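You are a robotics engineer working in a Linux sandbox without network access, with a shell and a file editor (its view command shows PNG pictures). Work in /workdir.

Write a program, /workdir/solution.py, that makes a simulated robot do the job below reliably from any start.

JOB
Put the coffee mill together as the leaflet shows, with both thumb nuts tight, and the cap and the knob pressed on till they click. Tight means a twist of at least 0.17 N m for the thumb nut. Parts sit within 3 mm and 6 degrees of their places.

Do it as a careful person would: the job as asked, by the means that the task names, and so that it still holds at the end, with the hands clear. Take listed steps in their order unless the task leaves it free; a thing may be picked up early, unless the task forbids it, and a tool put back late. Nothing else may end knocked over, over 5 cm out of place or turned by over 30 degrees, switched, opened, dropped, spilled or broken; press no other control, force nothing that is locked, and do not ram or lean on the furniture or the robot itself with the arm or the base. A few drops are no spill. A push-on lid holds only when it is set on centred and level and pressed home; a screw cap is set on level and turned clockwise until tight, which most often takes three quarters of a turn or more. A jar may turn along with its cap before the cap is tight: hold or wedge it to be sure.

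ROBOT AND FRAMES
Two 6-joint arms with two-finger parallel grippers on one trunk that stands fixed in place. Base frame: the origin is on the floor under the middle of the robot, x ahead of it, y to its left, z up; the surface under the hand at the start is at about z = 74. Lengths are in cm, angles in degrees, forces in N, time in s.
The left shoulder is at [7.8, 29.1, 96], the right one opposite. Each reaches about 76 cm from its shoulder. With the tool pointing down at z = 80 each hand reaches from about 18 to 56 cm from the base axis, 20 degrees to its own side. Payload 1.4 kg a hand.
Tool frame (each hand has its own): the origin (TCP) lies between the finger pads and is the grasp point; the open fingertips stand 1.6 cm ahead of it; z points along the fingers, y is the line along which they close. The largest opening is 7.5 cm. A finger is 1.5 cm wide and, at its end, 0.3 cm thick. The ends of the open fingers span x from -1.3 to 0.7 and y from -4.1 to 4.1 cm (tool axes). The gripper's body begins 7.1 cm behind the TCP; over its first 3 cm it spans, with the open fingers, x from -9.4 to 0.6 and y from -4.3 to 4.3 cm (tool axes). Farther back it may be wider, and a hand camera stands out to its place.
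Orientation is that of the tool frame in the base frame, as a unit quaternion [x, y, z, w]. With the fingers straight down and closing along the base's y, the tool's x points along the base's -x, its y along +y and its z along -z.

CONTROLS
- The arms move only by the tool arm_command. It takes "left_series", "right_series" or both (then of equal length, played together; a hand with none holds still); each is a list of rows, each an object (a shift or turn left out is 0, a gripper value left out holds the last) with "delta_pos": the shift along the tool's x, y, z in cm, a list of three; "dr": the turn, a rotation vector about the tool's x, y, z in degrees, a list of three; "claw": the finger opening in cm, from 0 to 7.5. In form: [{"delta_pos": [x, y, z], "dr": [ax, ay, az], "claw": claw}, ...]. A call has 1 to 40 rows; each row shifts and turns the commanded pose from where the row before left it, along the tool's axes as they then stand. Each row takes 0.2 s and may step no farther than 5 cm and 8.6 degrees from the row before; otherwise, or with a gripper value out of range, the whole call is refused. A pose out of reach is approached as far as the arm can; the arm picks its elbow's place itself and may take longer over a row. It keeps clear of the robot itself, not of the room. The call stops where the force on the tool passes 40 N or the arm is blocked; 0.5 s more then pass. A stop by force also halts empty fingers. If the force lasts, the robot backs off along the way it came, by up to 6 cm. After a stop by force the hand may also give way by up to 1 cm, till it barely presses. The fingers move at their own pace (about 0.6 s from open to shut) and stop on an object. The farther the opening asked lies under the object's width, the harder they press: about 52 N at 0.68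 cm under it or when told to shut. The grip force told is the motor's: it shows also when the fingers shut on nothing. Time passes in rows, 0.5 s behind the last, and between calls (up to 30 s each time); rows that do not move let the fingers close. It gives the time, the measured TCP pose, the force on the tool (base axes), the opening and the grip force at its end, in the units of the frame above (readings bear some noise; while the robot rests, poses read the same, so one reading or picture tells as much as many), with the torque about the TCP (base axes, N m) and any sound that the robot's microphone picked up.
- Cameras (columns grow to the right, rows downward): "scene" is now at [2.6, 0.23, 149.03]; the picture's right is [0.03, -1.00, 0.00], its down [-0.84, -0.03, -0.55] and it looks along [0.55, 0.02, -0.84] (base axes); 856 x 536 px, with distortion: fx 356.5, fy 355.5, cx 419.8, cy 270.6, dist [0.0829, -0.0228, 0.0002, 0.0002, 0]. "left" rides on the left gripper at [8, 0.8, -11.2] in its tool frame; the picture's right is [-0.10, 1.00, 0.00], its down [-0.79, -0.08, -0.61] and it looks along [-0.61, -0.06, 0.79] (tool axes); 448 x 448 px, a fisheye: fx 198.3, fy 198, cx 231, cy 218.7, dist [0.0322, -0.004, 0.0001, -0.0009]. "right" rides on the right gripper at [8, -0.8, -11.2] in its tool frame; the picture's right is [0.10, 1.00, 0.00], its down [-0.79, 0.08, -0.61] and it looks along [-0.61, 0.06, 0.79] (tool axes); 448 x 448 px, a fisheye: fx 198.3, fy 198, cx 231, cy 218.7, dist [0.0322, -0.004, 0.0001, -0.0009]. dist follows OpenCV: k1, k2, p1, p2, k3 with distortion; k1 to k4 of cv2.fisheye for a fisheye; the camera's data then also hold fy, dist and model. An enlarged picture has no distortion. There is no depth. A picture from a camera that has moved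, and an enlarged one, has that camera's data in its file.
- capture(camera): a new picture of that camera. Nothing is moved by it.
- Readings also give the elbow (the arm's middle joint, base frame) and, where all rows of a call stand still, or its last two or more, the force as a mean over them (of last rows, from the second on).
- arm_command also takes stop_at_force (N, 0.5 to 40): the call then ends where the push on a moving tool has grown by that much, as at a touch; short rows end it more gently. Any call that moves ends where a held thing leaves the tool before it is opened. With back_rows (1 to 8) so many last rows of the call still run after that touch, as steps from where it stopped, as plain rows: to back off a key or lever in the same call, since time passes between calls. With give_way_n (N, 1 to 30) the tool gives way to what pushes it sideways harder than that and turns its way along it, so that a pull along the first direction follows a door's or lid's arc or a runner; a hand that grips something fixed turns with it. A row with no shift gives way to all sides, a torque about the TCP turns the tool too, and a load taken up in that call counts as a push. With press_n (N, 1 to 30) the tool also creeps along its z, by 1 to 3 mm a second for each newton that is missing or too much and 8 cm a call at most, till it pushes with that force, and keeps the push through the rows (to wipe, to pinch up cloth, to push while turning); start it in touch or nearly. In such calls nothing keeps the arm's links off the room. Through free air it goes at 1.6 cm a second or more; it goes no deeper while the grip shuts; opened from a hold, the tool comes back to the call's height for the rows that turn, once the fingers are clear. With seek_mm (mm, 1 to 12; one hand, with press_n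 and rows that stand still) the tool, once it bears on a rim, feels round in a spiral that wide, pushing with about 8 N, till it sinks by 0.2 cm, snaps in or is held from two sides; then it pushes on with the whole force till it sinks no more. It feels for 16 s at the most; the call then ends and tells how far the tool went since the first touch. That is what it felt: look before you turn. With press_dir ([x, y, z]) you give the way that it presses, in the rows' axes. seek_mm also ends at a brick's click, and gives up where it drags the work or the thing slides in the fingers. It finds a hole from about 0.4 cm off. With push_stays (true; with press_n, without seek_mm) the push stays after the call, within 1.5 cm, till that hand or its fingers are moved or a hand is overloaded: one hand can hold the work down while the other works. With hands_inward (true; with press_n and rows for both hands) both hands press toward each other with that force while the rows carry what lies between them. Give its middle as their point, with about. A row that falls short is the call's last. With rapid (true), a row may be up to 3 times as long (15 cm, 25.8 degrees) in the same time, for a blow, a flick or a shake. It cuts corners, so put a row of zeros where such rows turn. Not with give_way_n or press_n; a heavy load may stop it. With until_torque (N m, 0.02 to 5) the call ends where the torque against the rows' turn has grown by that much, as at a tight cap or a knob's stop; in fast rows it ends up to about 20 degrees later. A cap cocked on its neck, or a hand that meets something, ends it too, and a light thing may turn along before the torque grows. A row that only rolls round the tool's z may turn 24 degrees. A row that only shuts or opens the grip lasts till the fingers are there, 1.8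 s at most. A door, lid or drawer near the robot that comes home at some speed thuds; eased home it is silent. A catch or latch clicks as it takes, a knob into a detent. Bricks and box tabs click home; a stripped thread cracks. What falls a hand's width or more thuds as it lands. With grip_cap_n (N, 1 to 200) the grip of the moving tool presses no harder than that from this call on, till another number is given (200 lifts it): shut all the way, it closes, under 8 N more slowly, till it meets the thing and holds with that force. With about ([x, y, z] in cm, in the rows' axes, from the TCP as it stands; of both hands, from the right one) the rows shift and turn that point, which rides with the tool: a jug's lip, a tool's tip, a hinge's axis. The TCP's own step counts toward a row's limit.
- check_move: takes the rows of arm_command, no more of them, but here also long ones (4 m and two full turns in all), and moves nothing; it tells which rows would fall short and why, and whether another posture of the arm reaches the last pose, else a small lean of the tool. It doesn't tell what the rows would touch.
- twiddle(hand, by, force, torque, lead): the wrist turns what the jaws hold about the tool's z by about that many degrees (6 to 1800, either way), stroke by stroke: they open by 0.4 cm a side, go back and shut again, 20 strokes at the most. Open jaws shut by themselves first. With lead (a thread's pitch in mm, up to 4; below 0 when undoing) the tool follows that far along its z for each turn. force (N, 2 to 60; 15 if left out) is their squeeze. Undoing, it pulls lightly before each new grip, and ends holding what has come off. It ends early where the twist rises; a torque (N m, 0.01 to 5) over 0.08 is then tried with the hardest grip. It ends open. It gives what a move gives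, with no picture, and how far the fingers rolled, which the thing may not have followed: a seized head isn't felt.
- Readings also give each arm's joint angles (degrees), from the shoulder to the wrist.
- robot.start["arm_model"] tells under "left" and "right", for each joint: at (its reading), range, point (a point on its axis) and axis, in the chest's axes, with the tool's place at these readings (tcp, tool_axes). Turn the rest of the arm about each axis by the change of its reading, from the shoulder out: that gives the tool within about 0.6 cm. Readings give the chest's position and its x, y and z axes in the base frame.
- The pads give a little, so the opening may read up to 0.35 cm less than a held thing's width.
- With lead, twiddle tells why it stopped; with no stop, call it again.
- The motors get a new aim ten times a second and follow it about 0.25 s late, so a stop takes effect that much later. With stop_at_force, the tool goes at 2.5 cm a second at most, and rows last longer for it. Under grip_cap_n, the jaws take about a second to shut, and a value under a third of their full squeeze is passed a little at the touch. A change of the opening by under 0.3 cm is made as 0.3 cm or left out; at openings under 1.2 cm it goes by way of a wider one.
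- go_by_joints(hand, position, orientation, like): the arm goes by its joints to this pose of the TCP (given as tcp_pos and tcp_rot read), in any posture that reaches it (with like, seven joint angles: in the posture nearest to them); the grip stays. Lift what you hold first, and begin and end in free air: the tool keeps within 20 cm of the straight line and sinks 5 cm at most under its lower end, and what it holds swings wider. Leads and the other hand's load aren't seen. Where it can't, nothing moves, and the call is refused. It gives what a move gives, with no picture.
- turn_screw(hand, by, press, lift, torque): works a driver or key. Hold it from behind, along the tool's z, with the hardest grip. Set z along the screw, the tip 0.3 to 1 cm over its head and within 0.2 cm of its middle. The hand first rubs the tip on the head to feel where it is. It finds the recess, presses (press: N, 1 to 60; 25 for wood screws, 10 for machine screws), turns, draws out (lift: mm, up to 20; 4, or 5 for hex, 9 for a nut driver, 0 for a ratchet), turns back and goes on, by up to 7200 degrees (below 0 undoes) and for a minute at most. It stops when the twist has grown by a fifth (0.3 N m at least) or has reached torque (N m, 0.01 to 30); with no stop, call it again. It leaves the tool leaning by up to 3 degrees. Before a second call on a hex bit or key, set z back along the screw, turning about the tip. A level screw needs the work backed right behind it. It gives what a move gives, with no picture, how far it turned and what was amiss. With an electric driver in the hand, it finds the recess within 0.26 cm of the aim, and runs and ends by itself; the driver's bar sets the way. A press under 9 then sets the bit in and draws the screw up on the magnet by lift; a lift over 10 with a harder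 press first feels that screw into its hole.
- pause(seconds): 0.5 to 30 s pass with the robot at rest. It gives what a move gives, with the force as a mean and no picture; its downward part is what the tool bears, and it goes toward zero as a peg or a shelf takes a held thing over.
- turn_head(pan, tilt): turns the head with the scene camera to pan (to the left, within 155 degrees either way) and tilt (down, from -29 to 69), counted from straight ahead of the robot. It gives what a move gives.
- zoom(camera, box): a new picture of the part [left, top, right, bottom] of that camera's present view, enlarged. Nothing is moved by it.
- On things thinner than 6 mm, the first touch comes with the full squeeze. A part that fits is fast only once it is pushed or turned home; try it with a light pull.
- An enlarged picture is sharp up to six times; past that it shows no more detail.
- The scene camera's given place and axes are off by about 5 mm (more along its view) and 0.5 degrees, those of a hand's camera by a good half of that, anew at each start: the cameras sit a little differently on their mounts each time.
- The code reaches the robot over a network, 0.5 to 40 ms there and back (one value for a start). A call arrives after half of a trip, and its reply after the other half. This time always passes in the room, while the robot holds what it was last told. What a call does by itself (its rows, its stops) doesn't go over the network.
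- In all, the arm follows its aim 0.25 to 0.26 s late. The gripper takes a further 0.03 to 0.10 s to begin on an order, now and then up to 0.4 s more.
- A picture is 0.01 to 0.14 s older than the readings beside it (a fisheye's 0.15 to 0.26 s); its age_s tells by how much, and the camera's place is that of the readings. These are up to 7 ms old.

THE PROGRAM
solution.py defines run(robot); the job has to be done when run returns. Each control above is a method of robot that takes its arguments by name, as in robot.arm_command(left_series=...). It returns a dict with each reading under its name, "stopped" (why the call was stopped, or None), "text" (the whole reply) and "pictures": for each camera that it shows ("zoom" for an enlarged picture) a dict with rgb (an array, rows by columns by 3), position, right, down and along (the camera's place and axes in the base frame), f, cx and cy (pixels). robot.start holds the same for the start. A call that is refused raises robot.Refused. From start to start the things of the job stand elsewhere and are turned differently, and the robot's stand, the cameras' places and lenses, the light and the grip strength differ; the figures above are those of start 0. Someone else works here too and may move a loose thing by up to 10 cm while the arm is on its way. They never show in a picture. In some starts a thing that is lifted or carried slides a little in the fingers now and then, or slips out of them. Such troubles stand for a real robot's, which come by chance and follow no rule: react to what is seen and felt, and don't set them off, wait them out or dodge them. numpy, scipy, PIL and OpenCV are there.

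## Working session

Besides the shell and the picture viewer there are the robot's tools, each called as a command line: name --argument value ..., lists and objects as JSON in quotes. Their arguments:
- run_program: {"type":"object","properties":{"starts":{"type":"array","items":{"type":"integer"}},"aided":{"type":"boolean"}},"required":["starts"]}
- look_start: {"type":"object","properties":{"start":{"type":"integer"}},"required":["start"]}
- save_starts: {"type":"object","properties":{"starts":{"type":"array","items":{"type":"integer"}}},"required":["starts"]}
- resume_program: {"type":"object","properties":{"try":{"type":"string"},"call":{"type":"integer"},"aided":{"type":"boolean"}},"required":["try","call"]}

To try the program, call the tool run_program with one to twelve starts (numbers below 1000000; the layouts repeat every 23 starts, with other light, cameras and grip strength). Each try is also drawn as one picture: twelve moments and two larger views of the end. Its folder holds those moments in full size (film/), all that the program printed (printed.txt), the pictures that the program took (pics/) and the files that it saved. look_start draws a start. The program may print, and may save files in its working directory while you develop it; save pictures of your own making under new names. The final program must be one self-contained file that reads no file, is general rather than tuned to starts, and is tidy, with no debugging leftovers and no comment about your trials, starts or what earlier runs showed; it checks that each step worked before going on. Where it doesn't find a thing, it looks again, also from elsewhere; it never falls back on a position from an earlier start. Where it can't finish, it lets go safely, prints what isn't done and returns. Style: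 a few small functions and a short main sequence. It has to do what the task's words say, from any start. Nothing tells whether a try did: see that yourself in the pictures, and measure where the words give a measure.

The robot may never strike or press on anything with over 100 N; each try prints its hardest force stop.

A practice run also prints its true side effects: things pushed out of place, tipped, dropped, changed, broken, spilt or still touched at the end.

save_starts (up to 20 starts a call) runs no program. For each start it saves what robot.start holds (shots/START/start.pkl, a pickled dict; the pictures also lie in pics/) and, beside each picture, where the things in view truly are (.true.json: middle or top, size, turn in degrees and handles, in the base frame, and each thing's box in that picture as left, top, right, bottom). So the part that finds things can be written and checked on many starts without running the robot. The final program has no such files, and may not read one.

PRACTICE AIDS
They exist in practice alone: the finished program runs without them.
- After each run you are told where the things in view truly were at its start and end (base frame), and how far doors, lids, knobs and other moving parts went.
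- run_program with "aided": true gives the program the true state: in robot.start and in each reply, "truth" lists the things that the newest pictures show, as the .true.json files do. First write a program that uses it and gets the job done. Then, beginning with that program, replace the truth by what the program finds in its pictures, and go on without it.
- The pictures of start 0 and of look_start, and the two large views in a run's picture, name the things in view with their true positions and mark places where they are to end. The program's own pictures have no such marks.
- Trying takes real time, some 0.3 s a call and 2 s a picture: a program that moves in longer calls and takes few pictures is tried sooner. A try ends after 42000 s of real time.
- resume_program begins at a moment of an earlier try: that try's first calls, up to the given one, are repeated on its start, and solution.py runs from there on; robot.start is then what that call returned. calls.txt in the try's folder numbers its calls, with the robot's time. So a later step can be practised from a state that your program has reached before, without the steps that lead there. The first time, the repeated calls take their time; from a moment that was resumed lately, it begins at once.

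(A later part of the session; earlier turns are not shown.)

```bash
cd /workdir && cat src/e_arm.py && cat src/h_bench.py
```

```text
# ---------------------------------------------------------------- cameras and arms

STIFFNESS = np.array([60, 68, 70, 14, 5, 3.5])  # of each joint, N m a radian
SHAKE = np.array([0.4, 1, -1.2, 0.6, 0.6, 0.7])  # degrees that free each joint from its friction
DRIFT = np.diag([0.05] * 6 + [0.02] * 6 + [0.08, 0.08, 0.05, 0.05, 0.05, 0.2])**2  # of the errors and a thing between looks
LEAST_SHARE = 0.45


def zoom(robot, camera, pose, points):
    """An enlarged picture that takes in the points, from a camera that is at the pose."""
    lens, local = robot.start["pictures"][camera], carry(inv(pose), points)
    size, flat = np.array(lens["rgb"].shape[1::-1]), (local[:, :2] / local[:, 2:].clip(1)).clip(-1.2, 1.2)
    height = size[1] * max((np.ptp(flat, axis=0) / size).max(), 1 / (6 * lens["f"]))
    ends = (flat.min(0) + flat.max(0)) / 2 + [[0, -height / 2], [0, height / 2]]
    aside = norm(ends, axis=1)[:, None]
    out = np.arctan(aside) if lens.get("model") == "fisheye" else aside
    pixels = [lens["cx"], lens["cy"]] + lens["f"] * ends * (out + lens["dist"][0] * out**3) / aside
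    part = np.r_[(pixels.min(0) - [8, 0]).clip(0, size - 16), (pixels.max(0) + [8, 0]).clip(16, size)]
    return robot.zoom(camera=camera, box=part.tolist())["pictures"]["zoom"]


def around(points, margin):
    return (np.reshape(points, (-1, 1, 3)) + margin * np.r_[np.eye(3), -np.eye(3)]).reshape(-1, 3)


def line(start, end, step):
    """Poses from after the start to the end, at most a step (cm) or twice as many degrees apart."""
    change = gap(start, end)
    count = int(max(norm(change[:3]), norm(change[3:]) / 2) / step) + 1
    return [nudged(start, change * (k + 1) / count) for k in range(count)]


def shaken(postures, first, last):
    """The postures with a shake that goes from one strength to another."""
    return [q + SHAKE * (-1)**k * size for k, (q, size) in enumerate(zip(postures, np.linspace(first, last, len(postures))))]


class Arm:
    """An arm that learns from its camera how far its readings are off."""

    def __init__(self, robot, side, heard):
        self.robot, self.side, self.heard = robot, side, heard
        self.hold(None)
        self.read(robot.start)
        self.aim = tool_pose(side, self.angles, as_told=True)
        self.mount = inv(self.aim) @ camera_pose(robot.start["pictures"][side])
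        ERRORS[side], ties = np.zeros(12), np.eye(12)
        ties[6:9, :6] = -jacobian(side, joints(side, hand_pose(SHOULDER[side] + [40, 0, -12], 0, 0)))[:3]
        self.doubt = ties @ np.diag([1, 0.6, 0.7, 3.5, 2.5, 2, 0.4, 0.4, 0.4, 0.2, 0.8, 0.1])**2 @ ties.T

    def hold(self, load, origin=None, errand=None):
        """Notes the part in the fingers, where it stood, and its home on the mill. Only an empty hand's sag is known."""
        self.load, self.origin, self.errand = load, origin, errand
        self.sag, self.samples = np.zeros(6), 0 if load else 3

    def read(self, reply):
        pose = shift(*reply[self.side + "_tcp_pos"])
        pose[:3, :3] = Rotation.from_quat(reply[self.side + "_tcp_rot"]).as_matrix()
        self.angles, self.width = joints(self.side, pose, as_told=True), reply[self.side + "_grip_width"]

    @property
    def pose(self):
        return tool_pose(self.side, self.angles)

    def play(self, postures, claw=None, **options):
        """Sets the fingers, then aims the joints at one posture a row. Gives the robot's reply."""
        rows = [] if claw is None else [{"claw": float(np.clip(claw, 0, 7.5))}]
        for angles in postures:
            for pose in line(self.aim, tool_pose(self.side, angles, as_told=True), 4.25):
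                step = inv(self.aim) @ pose  # the robot takes it to two decimals
                rows.append({"delta_pos": place(step).round(2).tolist(), "dr": rotvec(step).round(2).tolist()})
                self.aim = self.aim @ shift(*rows[-1]["delta_pos"]) @ turn(*rows[-1]["dr"])
        for first in range(0, len(rows), 40):
            reply = self.robot.arm_command(**{self.side + "_series": rows[first:first + 40]}, **options)
            self.read(reply)
            self.heard.update(re.findall(r"\w+", reply["text"].partition("heard:")[2].partition("\n")[0]))
            if reply["stopped"] or "out of reach" in reply["text"]:
                self.relax()
                break
        if self.load and ("left the tool" in reply["text"] or self.width < 0.03):
            kind = self.load.kind
            self.hold(None)
            raise Trouble(f"the {kind} slipped out of the fingers")
        return reply

    def relax(self):
        """Aims the arm at where it is."""
        self.aim, self.sag = tool_pose(self.side, self.angles, as_told=True), np.zeros(6)
        with contextlib.suppress(self.robot.Refused):
            self.read(self.robot.go_by_joints(hand=self.side, position=place(self.aim).tolist(),
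                                              orientation=Rotation.from_matrix(self.aim[:3, :3]).as_quat().tolist()))

    def posture(self, pose, force=(0, 0, 0), at=(0, 0, 0)):
        """What to aim the joints at, to be at a pose and push with a force (N) at a point in the tool's frame."""
        angles = joints(self.side, pose)
        torques = np.degrees((lever(pose[:3, :3] @ at) @ jacobian(self.side, angles))[:3].T @ force) / 100
        return angles + self.sag + np.degrees(torques / STIFFNESS)

    def follow(self, poses, force=(0, 0, 0), at=(0, 0, 0), **options):
        return self.play([self.posture(pose, force, at) for pose in [*poses, poses[-1]]], **options)

    def move(self, goal, step=1.0, **options):
        return self.follow(line(self.pose, goal, step), **options)

    def ease(self, goal):
        """Goes to a pose close by, with a dying shake that keeps the joints from sticking short of it."""
        *way, last = (self.posture(pose) for pose in line(self.pose, goal, 0.4))
        self.play(shaken(way[::-1], -0.6, -0.6)[::-1] + shaken([last] * 7, 0.9, 0.2) + [last] * 2)

    def settle(self, goal, within=0.08):
        """Goes exactly to a pose in free air, and learns on the way how the arm sags."""
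        before, self.samples = self.sag, min(self.samples, 3)
        for _ in range(4):
            self.ease(goal)
            miss, self.samples = norm(gap(self.pose, goal)[:3] * [1, 1, 0.7]), self.samples + 1
            self.sag = (self.sag + (joints(self.side, goal) - self.angles) * max(1 / self.samples, miss / (miss + 0.4))).clip(-4, 4)
            if miss < within:
                return
        if miss > 0.45:
            self.sag = before
            raise Trouble("the hand did not get to its place")

    def grip(self, width, force=200):
        self.play([joints(self.side, self.aim, as_told=True)], claw=width, grip_cap_n=force)

    def let_go(self):
        self.hold(None)
        self.follow([self.pose], claw=self.width + 1)

    @contextlib.contextmanager
    def leaving(self, way):
        """Whatever happens at the work, the hand then goes off straight, by this way from where it began."""
        start, width = self.pose, None if self.load else self.width
        try:
            yield
        finally:
            along = way / norm(way)
            self.move(shift(*along * (along @ (place(start) + way - place(self.pose)))) @ self.pose, 0.8,
                      claw=None if self.load else width)

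    def hand(self):
        return posed(fingers(self.width) + PALM + (self.load.shapes if self.load else []), self.pose)

    def picture(self, points):
        return Picture(zoom(self.robot, self.side, self.pose @ self.mount, points), self.pose @ self.mount)

    def find_fingers(self):
        """Learns where the camera sits on the hand."""
        picture = self.picture(around(carry(self.pose, [[0, -4, 0], [0, 4, 0]]), 1.2))
        fit = locate(fingers(self.width), self.pose, picture, [0.35, 0.35, 0.35, 0.25, 0.25, 0.25])
        self.mount = inv(fit.pose) @ picture.pose

    def see(self, thing, spread, others, focus):
        """Where a thing, expected within a spread of its pose, shows in a picture of the focus or else in a wider one."""
        fits = []
        for spread, margin in (np.asarray(spread), 0.4), (2.5 * np.asarray(spread) + [0.2, 0.2, 0.1, 0, 0, 1], 2.2):
            picture = self.picture(around(focus, margin + 2 * spread[:2].max()))
            fit = locate(thing.model, thing.pose, picture, spread, others)
            if spread[:3].max() > 0.9:
                fit = locate(thing.model, fit.pose, picture, spread / 2, others)
            fit = refine(thing.model, fit.pose, [picture], spread + [1, 1, 1, 3, 3, 3], others, reach=3)
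            if fit.count > 0.5 * len(picture.trace(thing.model, thing.pose, others, 4)[0]):
                fits.append(fit)
                if fit.share > LEAST_SHARE + 0.15:
                    break
        best = max(fits, key=lambda fit: fit.share, default=None)
        if not best or best.share < LEAST_SHARE:
            raise Trouble(f"the {thing.kind} is not where it should be")
        return fits[0] if norm(gap(fits[0].pose, best.pose) * [1, 1, 1, 0.03, 0.03, 0]) < 0.25 else best

    def see_load(self, others):
        """Learns how the load lies in the fingers."""
        load = Thing(self.load.kind, self.pose @ self.load.pose)
        others = others + posed(fingers(self.width), self.pose)
        self.load.pose = inv(self.pose) @ self.see(load, [0.15, 0.15, 0.15, 2, 2, 2], others, corners(load.shapes)).pose

    def expect(self, spread):
        """Begins to watch a new thing, whose pose is known within a spread."""
        self.doubt = block_diag(self.doubt[:12, :12], np.diag(spread)**2)

    def watch(self, thing, others, focus):
        """Looks at a thing, and corrects its pose and the arm's errors together (a Kalman filter)."""
        middle, size = (focus.min(0) + focus.max(0)) / 2, np.ptp(focus, axis=0)
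        own = lever(middle - place(thing.pose))
        slopes = np.c_[lever(middle - place(self.pose)) @ jacobian(self.side, self.angles),
                       lever(middle - SHOULDER[self.side]), -own]
        self.doubt = self.doubt + DRIFT
        expected = slopes @ self.doubt @ slopes.T
        seen = self.see(thing, np.sqrt(np.diag(expected)) + [0.05, 0.05, 0.05, 0.1, 0.1, 0.3], others + self.hand(), focus)
        depth = (middle - place(self.pose @ self.mount)) * (0.002 + 0.015 / size.max())
        noise = block_diag((0.02 + 0.003 * norm(middle - place(self.pose)))**2 * np.eye(3) + np.outer(depth, depth),
                           np.diag(0.1 + 20 / np.array([size.max(), size.max(), size[:2].max()])**2)**2)
        noise, surprise = noise + own @ seen.doubt @ own.T, own @ gap(seen.pose, thing.pose)
        if surprise @ inv(expected + noise) @ surprise > 50:  # the thing has been moved
            self.doubt[12:, 12:] += np.diag(gap(seen.pose, thing.pose) * [3, 3, 0, 0, 0, 3])**2
        gain = self.doubt @ slopes.T @ inv(slopes @ self.doubt @ slopes.T + noise)
        change = gain @ surprise
        self.doubt = self.doubt - gain @ slopes @ self.doubt
        ERRORS[self.side], thing.pose = ERRORS[self.side] + change[:12], nudged(thing.pose, change[12:])


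# ---------------------------------------------------------------- getting about, picking up and putting down

PARKED = {side: tool_pose(side, [swing, -35, 125, 55, 0, 0]) for side, swing in (("left", 80), ("right", -80))}
ON_TABLE = np.array([0.6, 0.6, 0.03, 0.1, 0.1, 4])


class Bench:
    """The two arms, and what is known of the mill, the loose parts and the things that are to stay."""

    def __init__(self, robot):
        self.robot, self.heard = robot, set()
        self.arms = {side: Arm(robot, side, self.heard) for side in SHOULDER}
        self.mill, self.loose, self.fixed, self.table = None, [], [], None
        self.doubted = []  # things that a hand did not find where the head saw them
        self.tried = []  # the last grip, and those like it
        self.skew = np.eye(4)  # takes what the head sees to where the arms find it

    @property
    def things(self):
        return [self.mill, *self.loose, *self.fixed] if self.mill else []

    def points(self, *left_out):
        return points_of(self.things, *left_out)

    def missing(self, kinds):
        known = [*self.things, *self.mill.parts, *(arm.load for arm in self.arms.values() if arm.load)]
        return list((Counter(kinds) - Counter(thing.kind for thing in known)).elements())

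    def near(self, arm, thing=None):
        """The shapes that may hide a thing from an arm's camera."""
        return [shape for other in self.things if other is not thing and norm(gap(other.pose, arm.pose)[:2]) < 22
                for shape in other.shapes]

    def travel(self, arm, goal, claw=None, above=TABLE):
        hand = fingers(arm.width if claw is None else claw)
        if arm.load:
            own = corners(arm.load.model)
            hand += posed(box(*zip(own.min(0), own.max(0))), arm.load.pose)
        goal = raised(arm.side, joints(arm.side, goal), hand, above)
        path = route(arm.side, arm.angles, goal, hand, self.points(), arm.load, self.table)
        stopped = arm.play(path + arm.sag, claw=claw)["stopped"]
        if stopped or norm(gap(arm.pose, tool_pose(arm.side, goal))[:3]) > 3.5:
            if berth(arm.side, arm.pose) < 3:
                arm.follow([shift(3, 0, 2) @ arm.pose])
            raise Trouble(f"the {arm.side} arm met something on its way")

    def park(self, but=None):
        for arm in self.arms.values():
            if arm.side != but and norm(gap(arm.pose, PARKED[arm.side])[:3]) > 4:
                self.travel(arm, PARKED[arm.side])

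    def use(self, side):
        """One arm, with the other one out of its way."""
        self.park(but=side)
        return self.arms[side]

    def watch_mill(self, arm):
        focus = corners(self.mill.shapes)
        if arm.pose[2, 3] < TABLE + DECK:
            focus = focus[focus[:, 2] < TABLE + DECK]
        elif self.mill.parts:
            focus = focus[focus[:, 2] > TABLE + DECK - 2]
        arm.watch(self.mill, self.near(arm, self.mill), focus)

    def view_mill(self, arm, aside=0, lean=20, reach=50):
        self.travel(arm, viewpoint(arm.side, top_of(self.mill), aside, lean, reach), claw=7.5)
        self.watch_mill(arm)

    def approach(self, arm, pose, claw=None):
        """Brings the tool to a pose in the mill's frame, and looks at the mill from above it first."""
        arm.expect(ON_TABLE * [0.5, 0.5, 1, 1, 1, 0.3])
        for level in min(top_of(self.mill)[2] + 1.5, TABLE + pose[2, 3] + 4), TABLE:
            if norm(gap(arm.pose, self.mill.pose @ pose)[:3]) > 2:
                self.travel(arm, self.mill.pose @ pose, claw, level)
                self.watch_mill(arm)
                claw = None
        if claw is not None:
            arm.grip(claw)


def top_of(thing):
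    return np.r_[place(thing.pose)[:2], thing.points[:, 2].max()]


def reach_for(bench, arm, thing, grip, claw, height):
    """Brings the hand to a height over its grip on a thing that stands on the table, by two looks at the thing."""
    planned = thing.pose
    bench.travel(arm, shift(z=height + 3) @ planned @ grip.pose, claw)
    tilting = min(tilt(rest_of(thing) @ inv(planned)) / 3, 3) if thing.kind != "shaft" else 1
    arm.expect(ON_TABLE + [0, 0, tilting / 15, tilting, tilting, 8 * lying(thing)])
    arm.watch(thing, bench.near(arm, thing), corners(thing.shapes))
    if norm(gap(planned, thing.pose)[:2]) > 2.5:
        raise Trouble(f"the {thing.kind} has been moved")
    arm.settle(shift(z=height) @ thing.pose @ grip.pose, 0.2)
    arm.watch(thing, bench.near(arm, thing), corners(thing.shapes))
    if norm(gap(arm.pose, thing.pose @ grip.pose)[:2]) > 0.25:
        arm.ease(shift(z=height) @ thing.pose @ grip.pose)


def reach_down(arm, thing, grip):
    arm.ease(thing.pose @ grip.pose)
    miss = norm(gap(arm.pose, thing.pose @ grip.pose)[:3])
    if miss > 0.55:
        raise Trouble(f"the fingers did not get down to the {thing.kind}")
    if miss > 0.18:
        arm.settle(thing.pose @ grip.pose, 0.15)


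def pick_up(bench, arm, thing, grip, errand=None):
    bench.doubted.append(Thing(thing.kind, thing.pose))
    bench.tried = [other for other in GRIPS[thing.kind] if norm(gap(other.pose, grip.pose)[3:]) < 40]
    reach_for(bench, arm, thing, grip, opening(grip), hover(thing, grip))
    with arm.leaving(np.array([0, 0, 2.5])):
        reach_down(arm, thing, grip)
        held = inv(arm.pose) @ thing.pose
        arm.grip(0)
        if arm.width < 0.03 or abs(arm.width + 0.15 - grip.width) > 0.4:
            raise Trouble(f"the fingers did not close on the {thing.kind}")
        bench.loose.remove(thing)
        bench.doubted.clear()
        arm.hold(Thing(thing.kind, held), thing.pose, errand)
    arm.see_load(bench.near(arm))


def put_down(bench, arm, spot):
    def tool(height):
        return shift(z=height) @ spot @ inv(arm.load.pose)

    bench.travel(arm, tool(3.5))
    with contextlib.suppress(Trouble):
        arm.see_load(bench.near(arm))
    arm.settle(tool(1.3), 0.15)
    with arm.leaving(np.array([0, 0, 4])):
        arm.ease(tool(-0.2))
        bench.loose.append(Thing(arm.load.kind, spot))
        arm.let_go()


def put_back(bench):
    for arm in bench.arms.values():
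        if arm.load:
            put_down(bench, arm, arm.origin)


def draw_closer(bench, thing):
    """Draws a part that no grip gets at over the table with the shut fingers."""
    side, way = plan_draw(thing, [other for other in bench.things if other is not thing], bench.table)
    arm, poses = bench.use(side), inv(thing.pose) @ way
    bench.doubted.append(Thing(thing.kind, thing.pose))
    reach_for(bench, arm, thing, Grip(poses[0], 0, 0), 0.3, hover(thing, Grip(poses[0], 0, 0)) + 1.3)
    with arm.leaving(np.array([0, 0, 2])):
        arm.ease(thing.pose @ poses[0])
        arm.follow(thing.pose @ poses[[0, 0, 0, *range(9)]], force=(0, 0, 0 if lying(thing) else -4))
        arm.follow([shift(z=1) @ arm.pose])
    survey(bench)


def stop_over(bench, thing, site, barred=()):
    """Moves a part to a spot from which it can go onto a mill at the site; first, if need be, a part in its way."""
    others, seat = [other for other in bench.things if other is not thing], SEATS[thing.kind]
    ways, plan = ways_in(thing.kind, site @ seated(seat.base).pose, open_places(bench.mill, thing.kind)), None
    if pickable(thing, others):
        plan = plan_stopover(thing, ways, others, mill_before(thing.kind, site), barred, bench.table)
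    else:
        for other in bench.loose:
            if pickable(other, bench.things) and pickable(thing, [rest for rest in others if rest is not other]):
                return stop_over(bench, other, site, barred)
    if not plan:
        return draw_closer(bench, thing)
    side, grip, spot = plan
    pick_up(bench, bench.use(side), thing, grip)
    put_down(bench, bench.arms[side], spot)
    if lying(thing):  # it may have rolled or tipped on
        bench.loose.pop()
        survey(bench)
```

```bash
cd /workdir && cat src/f_plan.py
```

```text
# ---------------------------------------------------------------- how each part is gripped, and where it goes

ROUND = range(0, 360, 15)
LEANS = (-20, -10, 0, 10, 20, 28, 35, 41, 46, 50, 56)
FLAT = (64, 72, 80, 88)  # leans for a part that has fallen on its side


@dataclass
class Grip:
    pose: np.ndarray  # of the tool, in the part's frame
    width: float
    dislike: float
    lying_only: bool = False  # it serves to turn a fallen part round on the table


def grip_pose(point, heading, lean):
    """The tool with the lowest edge of its fingertips level with a point, and their faces about it."""
    slant = np.sin(np.radians(lean))
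    return shift(*point) @ turn(z=heading) @ hand_pose([0.8 * slant - 0.15, 0, 0.6 * abs(slant)], 0, lean)


def grips(point, width, headings=ROUND, dislike=0, leans=LEANS):
    return [Grip(grip_pose(point, heading, lean), width, dislike + abs(lean - 20) / 3) for heading in headings for lean in leans]


GRIPS = {
    "case": [grip for side in ROUND[::6] for grip in grips(carry(turn(z=side), (4.3, 0, DECK - 1.3)), 4.6, (side - 90, side + 90))],
    "shaft": grips((0, 0, 9.2), 0.89, leans=LEANS + FLAT),
    "ring": grips((0, 0, 1.8), 4.03, leans=LEANS + FLAT),
    "hopper": grips((0, 0, 3.2), 1.9, (-30, -15, 0, 15, 30, 150, 165, 180, 195, 210))
    + [grip for end in (0, 180) for angle in (-40, -20, 20, 40)
       for grip in grips(carry(turn(z=end + angle), (3.44, 0, 3.4)), 0.31, [end + angle - 90 * np.sign(angle)], 25)],
    "nut": grips((0, 0, 0.45), 2.35, leans=LEANS + FLAT),
    "lid": grips((0, 0, 0.95), 2.4),
    "spacer": grips((0, 0, 0.12), 1.8, leans=LEANS + FLAT),
    "crank": grips((0, 0, 0.15), 1.78, (0, 180)) + grips((8.21, 0, 1.1), 0.58, ROUND, 25, LEANS + FLAT),
    "cap": grips((0, 0, 0.2), 1.57, leans=LEANS + FLAT),
    "knob": grips((0, 0, 1.7), 2.9, leans=LEANS + FLAT),
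    "drawer": grips((0, -4.1, 1.1), 6.29, [90], -3, LEANS[-5:]) + grips((0, 0, 1.6), 5.49, (90, 270), 10)
    + grips((0, 5.9, 2), 0.33, (0, 180), 25, LEANS[:-4]),
}


def lying_grips(kind, along, height, width, length=None):
    """Grips across a fallen part, so far from its middle and with the fingertips at a height; and grips on its two ends."""
    return [Grip(inv(at_rest(kind, fall)) @ grip_pose((along, 0, height), heading, lean), size, 20 + abs(lean - 10) / 3, True)
            for fall in FALLS[kind] for heading, size in zip(ROUND[::6], [width, length if tilt(fall) < 135 else None] * 2)
            if size for lean in (-30, *LEANS)]


for _kind, *_sizes in [("shaft", -4.9, 0.6, 1.6), ("shaft", -0.6, 0.1, 0.89), ("shaft", 3.6, 0.1, 0.89),
                       ("ring", 0, 1.2, 4.03, 2.8), ("nut", 0.1, 0.35, 2.35, 1.39), ("spacer", 0, 0.15, 1.8, 1.02),
                       ("crank", 0, 0.3, 0.67), ("cap", -0.2, 0.12, 1.57, 1.77), ("knob", 0.65, 0.7, 2.9)]:
    GRIPS[_kind] += lying_grips(_kind, *_sizes)


@dataclass
class Seat:
    base: str  # the part that it goes on
    places: list  # in the base's frame
    turns: range  # in which it looks the same
    way: float  # how far it slides to get there
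    drop: float = 0  # how far it sinks when it is let go
    twist: float = 0  # how far it is turned to and fro when it does not go on
    play: float = 1  # in its seat, against that of the close fits
    axes: np.ndarray = field(default_factory=shift)  # in which it slides down z

    def before(self, distance):
        return shift(*self.axes[:3, 2] * distance)


PIN = 8.21
SHUT = -2.13
SEATS = {
    "shaft": Seat("case", [shift(z=5.4)], ROUND[::6], 4.3),
    "ring": Seat("case", [shift(z=8.15)], ROUND, 10.65, drop=0.25),
    "hopper": Seat("case", [shift(z=DECK) @ turn(z=45)], ROUND[::12], 9.1, twist=4),
    "nut": Seat("case", [shift(5, 5, 10.7), shift(-5, -5, 10.7)], ROUND, 0.8),
    "lid": Seat("case", [shift(z=13.92)], ROUND, 4.9),
    "spacer": Seat("case", [shift(z=15.62)], ROUND, 3.2),
    "crank": Seat("shaft", [shift(z=11.23)], ROUND[:1], 2.2, twist=70),
    "cap": Seat("case", [shift(z=18)], ROUND, 0.8),
    "knob": Seat("crank", [shift(PIN, 0, 1.08)], ROUND, 1),
    "drawer": Seat("case", [shift(0, SHUT - 3, 1.38)], ROUND[:1], 8, drop=0.25, play=2, axes=turn(x=90)),
}

# ---------------------------------------------------------------- choosing poses that suit the arms

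BODY = np.c_[corners(GRIPPER), np.ones(len(GRIPPER) * 8)].T
FLANKS = np.vstack([np.linspace((x0, side * y0, z0, 1), (x1, side * y1, z1, 1), 6) for side in (1, -1)
                    for x0, y0, z0, x1, y1, z1 in [(-0.6, 3, 1.6, -9, 5.5, -8), (0.7, 3, 1.6, 0.7, 5.5, -8), (2, 3, -10, 9, 2, -10)]]).T
STAND_FRONT, STAND_TOP, ARM_FOOT = 16.7, 85.9, 6
ACROSS = 78  # the swing at which an arm would meet the other one
ENOUGH = 6


def berth(side, poses):
    """How far (cm) a hand stays from the table, the robot's stand and its own arm's foot."""
    body, flanks = poses[..., :3, :] @ BODY, poses[..., :3:2, :] @ FLANKS
    x, y, z = np.moveaxis(body, -2, 0)
    foot = np.maximum(np.hypot(x - SHOULDER[side][0], y - SHOULDER[side][1]), z - SHOULDER[side][2]) - ARM_FOOT
    stand = [np.maximum(part[..., 0, :] - STAND_FRONT, part[..., -1, :] - STAND_TOP) for part in (body, flanks)]
    return np.min([gaps.min(-1) for gaps in (z - TABLE, foot, *stand)], 0)


def comfort(side, poses):
    """What an arm has to spare at tool poses: degrees at its joints, or fifths of a cm of its berth."""
    q = joints(side, poses)
    spare = np.minimum((q - LOWEST) * [1, 1, 0.5, 1, 1, 1], HIGHEST - q).min(-1)
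    spare = np.array(np.minimum(spare, ACROSS + np.sign(SHOULDER[side][1]) * q[..., 0]))
    spare[spare > 0] = np.minimum(spare[spare > 0], 5 * berth(side, poses[spare > 0]))
    return spare


def comforts(side, ways, kind):
    """The least comfort along each of a part's ways (rows) in each of its grips (columns)."""
    def along(parts):
        tools = parts @ poses
        barred = np.where(parts[..., 2, 2] > 0.7, lying_only, np.abs(tools[..., 2, 1]) > 0.15)
        return (comfort(side, tools) - 999 * barred).min(0)

    poses, lying_only = np.array([grip.pose for grip in GRIPS[kind]]), np.array([grip.lying_only for grip in GRIPS[kind]])
    return np.array([along(way[:, None]) for way in np.array(ways)])


def room(side, q, hand, points):
    """How far an arm, with these blocks for its hand, stays from the points."""
    frames = joint_frames(side, q)
    return min(clearance(blocks, frames[k], points) for blocks, k in ((GRIPPER + hand, 6), (WRIST_SHAPE, 3), (FOREARM_SHAPE, 2)))


def free(side, poses, width, points):
    """Whether an arm keeps clear of the points at these tool poses; its fingertips may come close from above."""
    tips, roots = fingers(width)[::2], fingers(width)[1::2]
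    return all(room(side, joints(side, pose), roots, points) > 0.5 and clearance(tips, shift(z=0.7) @ pose, points) > 0.3
               for pose in poses)


def best_way(ways, width, points, least=ENOUGH):
    """The arm and the number of the most comfortable way (a row of tool poses) that is free; or None."""
    choices = [(spare, side, k) for side in SHOULDER for k, spare in enumerate(comfort(side, ways).min(1)) if spare > least]
    return next(((side, k) for _, side, k in sorted(choices, reverse=True) if free(side, ways[k], width, points)), None)


def opening(grip):
    return min(grip.width + 1.5, 7.5)


def hover(thing, grip):
    """How far the tool has to rise from a grip for its fingertips to be above the thing."""
    return thing.points[:, 2].max() - carry(thing.pose @ grip.pose, [(0.6, 0, 1.6), (-0.6, 0, 1.6)])[:, 2].min() + 0.5


def plan_carry(thing, ways, points, least=ENOUGH):
    """The arm, the grip and the number of the way that suit best to pick a thing up and put it in; or None."""
    choices, blocked = [], set()
    for side in SHOULDER:
        picks, puts = comforts(side, [[thing.pose]], thing.kind), comforts(side, ways, thing.kind)
        values = np.minimum(picks, puts).clip(0, 25) + (picks + puts) / 20 - [grip.dislike for grip in GRIPS[thing.kind]]
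        choices += [(values[k, n], side, n, k) for k, n in np.argwhere(np.minimum(picks, puts) > least)]
    for _, side, n, k in sorted(choices, reverse=True):
        grip = GRIPS[thing.kind][n]
        lifts = [shift(z=z) for z in (0, hover(thing, grip) + 2.5, *[9, 15] * (least >= ENOUGH))] @ thing.pose @ grip.pose
        if (side, n) in blocked or comfort(side, lifts[:2]).min() < least or not free(side, lifts, opening(grip) + 0.6, points):
            blocked.add((side, n))
        elif free(side, np.array(ways[k]) @ grip.pose, grip.width + 0.8, points):
            return side, grip, k


def pickable(thing, others):
    return plan_carry(thing, [[thing.pose]], points_of(others, thing), 1) is not None


def ways_to_lay(thing):
    """How a part may be set down: as it rests now, or tipped so far that it drops onto its next face towards upright."""
    rest = rest_of(thing)
    if not lying(thing) or thing.kind == "shaft":
        return [rest]
    return [rest, at_rest(thing.kind, turn(*rotvec(rest) * (1 - 72 / tilt(rest))))]


def free_spots(thing, others, table):
    """Poses in which a thing could be set down on the table among the others, and the room (cm) around each."""
    lays = np.array(ways_to_lay(thing))
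    spots = np.array([standing(x, y, angle) for x in range(26, 62, 3) for y in range(-57, 58, 3)
                      if table.margin([x, y]) > 2 for angle in ROUND[::2]])
    covered = np.unique(np.vstack([carry(lay, SURFACE[thing.kind])[:, :2] for lay in lays]).round(), axis=0)
    covered = (spots[:, :2, :2] @ covered.T + spots[:, :2, 3:]).swapaxes(1, 2)
    gaps = KDTree(points_of(others)[:, :2]).query(covered, distance_upper_bound=6)[0]
    gaps = np.minimum(gaps, table.margin(covered) - 4 * lying(thing)).min(1).clip(0, 6)
    return (spots[gaps > 2, None] @ lays).reshape(-1, 4, 4), gaps[gaps > 2].repeat(len(lays))


def plan_stopover(thing, ways, others, mill, barred, table):
    """The arm, the grip and a spot in no other part's way, from which a part gets onto a mill in one move or two; or None."""
    def ease_of(spots, ends):
        both = np.array([np.minimum(comforts(side, spots[:, None], thing.kind), comforts(side, ends, thing.kind).max(0))
                         for side in SHOULDER])
        return np.where(both > 0, both.clip(0, 20) - [grip.dislike for grip in GRIPS[thing.kind]], -999).max((0, 2))

    spots, gaps = free_spots(thing, [*others, mill, *barred], table)
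    values = 3 * gaps - 0.2 * norm(spots[:, :3, 3] - place(thing.pose), axis=1) + ease_of(spots, [[thing.pose]])
    later = [mill] + [other for other in others if other.kind != "case"]
    waiting = [other for other in later if other.kind in SEATS and pickable(other, later)]
    for _ in range(2):
        totals = values + ease_of(spots, ways)
        order = np.argsort(-totals)[:min(700, np.sum(totals > -500))]
        for spot in spots[order[::len(order) // 100 + 1]]:
            moved = Thing(thing.kind, spot)
            if plan_carry(moved, ways, points_of(later)) and all(pickable(other, [moved, *later]) for other in waiting):
                plan = plan_carry(thing, [[spot]], points_of(others)) or plan_carry(thing, [[spot]], points_of(others), 1)
                if plan:
                    return *plan[:2], spot
        onward = free_spots(thing, [mill], table)[0]
        ways = onward[np.argsort(-ease_of(onward, ways))[:200:5], None]


def plan_draw(thing, others, table):
    """The arm and the tool poses that draw a part to where a grip gets at it: from behind if it has fallen, else by its top."""
    for aside in sorted(range(-180, 180, 20), key=abs):
        lane = standing(*thing.middle[:2], outward(nearer(thing.middle), thing.middle) + aside)
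        own, stops = carry(inv(lane), thing.points), np.array([lane @ shift(-back) for back in range(9)])
        if lying(thing):
            tip = own[np.abs(own[:, 1]) < 1, 0].max() + 0.8, 0, 0.4
            tools = [hand_pose(tip, heading, lean) @ turn(z=roll) for heading in ROUND[::3] for lean in (10, 25, 40) for roll in (0, 90, -90)]
        else:
            tip = 1.9 if thing.kind == "ring" else 0.6, 0, own[norm(own[:, :2], axis=1) < 2, 2].max() + 0.3
            tools = [hand_pose(tip, 0, lean) @ turn(z=roll) for lean in (50, 55, 60, 65) for roll in (90, -90)]
        track = [Thing(thing.kind, stop @ inv(lane) @ thing.pose) for stop in stops[1:]]
        swept_over = points_of(track)[:, :2]
        if table.margin(swept_over).min() > 1 + 3 * lying(thing) and KDTree(points_of(others)[:, :2]).query(swept_over)[0].min() > 0.45:
            ways = np.array([stops @ tool for tool in tools if not lying(thing) or clearance(fingers(0.3), tool, own) > 0])
            choice = len(ways) and pickable(track[-2], others) and best_way(ways, 0.3, points_of(others), 1)
            if choice:
                return choice[0], ways[choice[1]]
    raise Trouble(f"no arm can pick up the {thing.kind}")


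# ---------------------------------------------------------------- ways through free air


def raised(side, q, hand, level):
    """A posture like this one, with the hand's blocks above a level if the arm reaches that high."""
    pose = tool_pose(side, q)
    rise = level - carry(pose, corners(GRIPPER + hand))[:, 2].min()
    return q.clip(LOWEST, HIGHEST) if rise <= 0 else joints(side, shift(z=rise) @ pose).clip(LOWEST + 4, HIGHEST - 4)


def through(side, postures, pace):
    """A smooth row of postures, so many cm apart, that passes close by the given ones."""
    tips = np.array([place(tool_pose(side, q)) for q in postures])
    ways = np.r_[0, np.cumsum(np.maximum(np.abs(np.diff(postures, axis=0)).max(1) / 2, norm(np.diff(tips, axis=0), axis=1)))]
    stops = np.linspace(0, ways[-1], int(ways[-1] / pace) + 2)
    path = np.pad(np.transpose([np.interp(stops, ways, angles) for angles in np.transpose(postures)]), ((1, 3), (0, 0)), "edge")
    return ndimage.convolve1d(path, [0.3, 0.4, 0.3], 0)


def cheapest_path(end, sizes, toll):
    """The cells of a grid, from its origin to an end, with the least sum of toll times way (A*); or None."""
    queue, done = [(0, 0, [(0, 0, 0)])], set()
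    while queue:
        _, cost, path = heapq.heappop(queue)
        if path[-1] == end:
            return path
        if path[-1] not in done:
            done.add(path[-1])
            for step in itertools.product((0, 1), (-1, 0, 1), (-1, 0, 1)):
                cell = tuple(map(sum, zip(path[-1], step)))
                if cell not in done and cell[0] <= end[0] and toll(*cell) < np.inf:
                    total = cost + toll(*cell) * norm(sizes * step)
                    heapq.heappush(queue, (total + 3 * norm(sizes * cell - sizes * end), total, [*path, cell]))


def route(side, start, goal, hand, points, load, table):
    """Postures from one to another that keep clear by rising or drawing aside. A load goes upright, low and over bare table."""
    def posture(k, aside, rise):
        q, up = np.linspace(start, goal, count + 1)[k], np.linspace(first[2], last[2] - [0, 0, 0, 2 * rises], count + 1)[k]
        pose = tool_pose(side, q)
        righting = bool(load) * np.degrees(np.cross(pose[:3, :3] @ up[:3], [0, 0, 1]))
        way = carry(turn(z=across if load else q[0]), (-3.5 * aside, 0, up[3] + 2 * rise - pose[2, 3]))
        return joints(side, nudged(pose, np.r_[way, righting]))

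    @functools.cache
    def toll(k, aside, rise):
        if not (-3 <= aside <= 6 and TABLE < first[2, 3] + 2 * rise < max(first[2, 3], last[2, 3], TABLE + 32) + 4):
            return np.inf
        wanted = posture(k, aside, rise)
        q = wanted.clip(LOWEST + 2, HIGHEST - 2)
        height, free_room = spare(q)
        dislike = height / 3 + norm(q - wanted) + 2 * max(4 - bare(q), 0) if load else max(9 - height, 0) / 2
        return 1 + 4 * (3 - free_room)**2 + dislike if free_room > least else np.inf

    def bare(q):
        below = carry(tool_pose(side, q), carried)[:, :2]
        return min(covered.query(below, distance_upper_bound=4)[0].min(), table.margin(below.mean(0)) - 2)

    def spare(q):
        pose = tool_pose(side, q)
        height = carry(pose, outermost)[:, 2].min() - TABLE
        return height, min(room(side, q, hand, points), berth(side, pose), height)

    first, last, outermost = tool_pose(side, start), tool_pose(side, goal), corners(hand)
    covered, carried = KDTree(points[:, :2]), load and load.points[::10]
    across = bearing(gap(first, last)) + np.copysign(90, start[0] - goal[0])
    count, rises = len(through(side, np.linspace(start, goal, 8), 3.5)) - 5, round((last[2, 3] - first[2, 3]) / 2)
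    least = min(spare(start)[1], spare(goal)[1], 1) - 0.2
    path = cheapest_path((count, 0, rises), np.array([3.5, 3.5, 2]), toll)
    if not path:
        raise Trouble(f"the {side} arm finds no free way")
    between = [posture(*cell).clip(LOWEST + 2, HIGHEST - 2) for cell in path[1:-1]]
    return through(side, [start, *between, goal], 1.5 if load else 3.2)


def viewpoint(side, target, aside, lean, reach):
    """A tool pose high over the table, within a reach of the shoulder, from which the hand's camera sees a point."""
    away, heading = norm(target[:2] - SHOULDER[side][:2]), outward(side, target)
    swing = np.clip(heading - aside * 0.15, -100, 100)
    tips = carry(standing(*SHOULDER[side][:2], swing),
                 [(out, 0, target[2] - TABLE + 9) for out in np.arange(max(min(reach, away - 6), 30), 15, -2)])
    poses = np.array([hand_pose(tip, heading + aside, lean + more) for more in (0, 10, 20, 30) for tip in tips])
    return poses[np.argmax(comfort(side, poses) > ENOUGH + 4)]


# ---------------------------------------------------------------- choosing where to build the mill


def seated(kind):
    """A part as it is to sit on the case."""
    if kind == "case":
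        return Thing(kind, np.eye(4))
    return Thing(kind, seated(SEATS[kind].base).pose @ SEATS[kind].places[0])


def mill_before(kind, site):
    """The mill as it will stand at a site when a part's turn has come."""
    return Thing("case", site, [seated(earlier) for earlier in list(SEATS)[:list(SEATS).index(kind)]])


def open_places(mill, kind):
    """The places for a kind of part that are still empty."""
    taken = [place(part.pose) for part in mill.parts if part.kind == kind]
    return sorted(SEATS[kind].places, key=lambda spot: sum(norm(place(spot) - at) for at in taken))[len(taken):]


def ways_in(kind, base, places):
    """For each of the places on a base, and each turn: a part's pose when it is home, and before it slides there."""
    seat = SEATS[kind]
    return np.array([[base @ seat.before(distance) @ spot @ turn(z=angle) for distance in (0, seat.way + 1.5)]
                     for spot in places for angle in seat.turns])


def clear_of(poses, width, *kinds):
    """Which of these tool poses, in the case's frame, keep the hand clear of some of the mill's parts."""
    hand, points = fingers(width) + GRIPPER, np.vstack([seated(kind).points for kind in kinds])
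    points = points[points[:, 2] > DECK + 1]
    return np.reshape([clearance(hand, pose, points) > 0.6 for pose in poses.reshape(-1, 4, 4)], poses.shape[:-2])


STROKES = np.array([[grip_pose((0, 0, 0.4), -heading, lean) for heading in range(0, 360, 10)] for lean in (20, 10, 30, 0, 40)])
STROKE_FREE = clear_of(shift(5, 5, 10) @ STROKES, 3.3, "shaft", "hopper")
PINCHES = np.array([[hand_pose((PIN, 0, 2), heading, 90) @ turn(z=roll) @ shift(0.4, 0, 1.3 - back) for back in (0, 4.5)]
                    for roll in (90, -90) for heading in range(40, 321, 10)])
PINCHES = PINCHES[clear_of(seated("crank").pose @ PINCHES, 7, "case", "hopper", "lid", "shaft", "cap").all(1)]
PUSHES = np.array([[hand_pose((0, SHUT - 6.06 - out, 3.2), heading, lean) @ shift(0.55) for out in (0, 4.5)]
                   for heading in (90, 75, 105, 60, 120) for lean in (42, 38)])
PRESSES = np.array([[[turn(z=heading) @ hand_pose((-0.25, 0, 1.772 + height), 0, lean) @ shift(-0.626) for height in (-0.1, 0.4, 2)]
                     for heading in ROUND] for lean in (10, 20, 26, 32, 41)])
DRAWER_LANE = box((-3.5, 3.5), (-21, -6), (0, 6))


def stroke_lengths(side, nut):
    """For a nut whose -x -y side is the shaft's: the degrees that a stroke can turn from each of its starts."""
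    usable = (comfort(side, nut @ shift(z=2) @ STROKES) > ENOUGH) & STROKE_FREE
    return 10 * (usable[:, (np.arange(36)[:, None] + np.arange(19)) % 36].cumprod(-1).sum(-1) - 1)


def workable(site, points, least):
    """Whether every step can be done on a mill that stands there, among these points that stay."""
    def held(kind):
        ways = ways_in(kind, site @ seated(SEATS[kind].base).pose, SEATS[kind].places)[:2]
        usual = np.array([grip.pose for grip in GRIPS[kind] if grip.dislike < 8])
        return (ways[:, None] @ usual[:, None]).reshape(-1, 2, 4, 4), GRIPS[kind][0].width + 1

    return clearance(DRAWER_LANE, site, points) > 1 and all(
        best_way(*work, points, least)
        for work in [(site @ PUSHES, 1), (site @ seated("crank").pose @ PINCHES, 7), *map(held, ("drawer", "crank", "hopper", "knob"))])


def swept(case, spot, thing):
    """How far a thing stays from the case while that slides to a spot and turns there."""
    points = thing.points[::7]
    points = points[points[:, 2] < TABLE + DECK + 2]
    stops = np.linspace(0, 1, 10)[:, None, None] * carry(inv(case.pose), [*spot, TABLE])
    sliding = np.abs(carry(inv(case.pose), points) - stops[1:])[..., :2].max(-1).min() - 6.8
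    return min(sliding, norm(points[:, :2] - spot, axis=1).min() - 9.6)


def choose_site(case, loose, fixed, table):
    """The workable pose of the case that costs the least time for sliding it, clearing its way and turning the nuts."""
    stuck = [thing for thing in loose if thing.kind == "shaft" or not pickable(thing, [case, *loose, *fixed])]
    sites, costs = [standing(*place(case.pose)[:2], yaw(case.pose))], [0]
    for spot in itertools.product(range(32, 58, 2), range(-44, 24, 2)):
        if table.margin(spot) > 8.5 and all(swept(case, spot, thing) > 1.5 for thing in fixed + stuck):
            extra = sum(swept(case, spot, thing) < 1.5 or norm(SHOULDER[nearer(place(thing.pose))][:2] - spot) > 56 for thing in loose)
            for angle in range(0, 360, 10):
                if max(comfort(side, standing(*spot, angle) @ PUSHES).min(1).max() for side in SHOULDER) > ENOUGH:
                    sites.append(standing(*spot, angle))
                    costs.append(40 + 40 * extra + norm(gap(case.pose, sites[-1]) * [4, 4, 0, 0, 0, 0.6], 1))
    for half in 0, 180:
        nuts = np.array(sites) @ turn(z=half) @ SEATS["nut"].places[0]
        costs += 15000 / np.clip([max(stroke_lengths(side, nut).max() for side in SHOULDER) - 30 for nut in nuts], 1, None)
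    shaft = next(thing for thing in loose if thing.kind == "shaft")
    for least, k in itertools.product((ENOUGH + 6, ENOUGH + 2), np.argsort(costs)):
        if costs[k] < 3000 and workable(sites[k], points_of(fixed), least):
            if plan_carry(shaft, ways_in("shaft", sites[k], SEATS["shaft"].places), Thing("case", sites[k]).points):
                return sites[k]
    raise Trouble("there is no place on the table where the arms can build the mill")


def nearer(point):
    return "left" if point[1] > 0 else "right"


def slide_way(start, site):
    slid = nudged(start, gap(start, site) * [1, 1, 0, 0, 0, 0])
    return np.array([start, *line(start, slid, 1), *line(slid, site, 2)])


def plan_slide(case, site, points):
    """The arm and the grip that slide and turn the case farthest towards the site, and the poses that it passes."""
    way, tall, choices = slide_way(case.pose, site), around(points[points[:, 2] > TABLE + 5], 1), []
    for side in SHOULDER:
        for grip, spare in zip(GRIPS["case"], np.minimum.accumulate(comforts(side, way[:, None], "case")).T):
            if spare[1] > 2:
                count = np.sum(spare >= min(spare[1], ENOUGH))
                choices.append((3 * count + min(spare[count - 1], 20) - grip.dislike, side, grip, way[:count]))
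    for _, side, grip, poses in sorted(choices, key=lambda choice: -choice[0]):
        above = np.array([shift(z=5.5) @ poses[0], shift(z=4.5) @ poses[-1]]) @ grip.pose
        if comfort(side, above).min() > 0 and free(side, poses[::2] @ grip.pose, grip.width, tall):
            return side, grip, poses
    raise Trouble("no arm can move the case")
```

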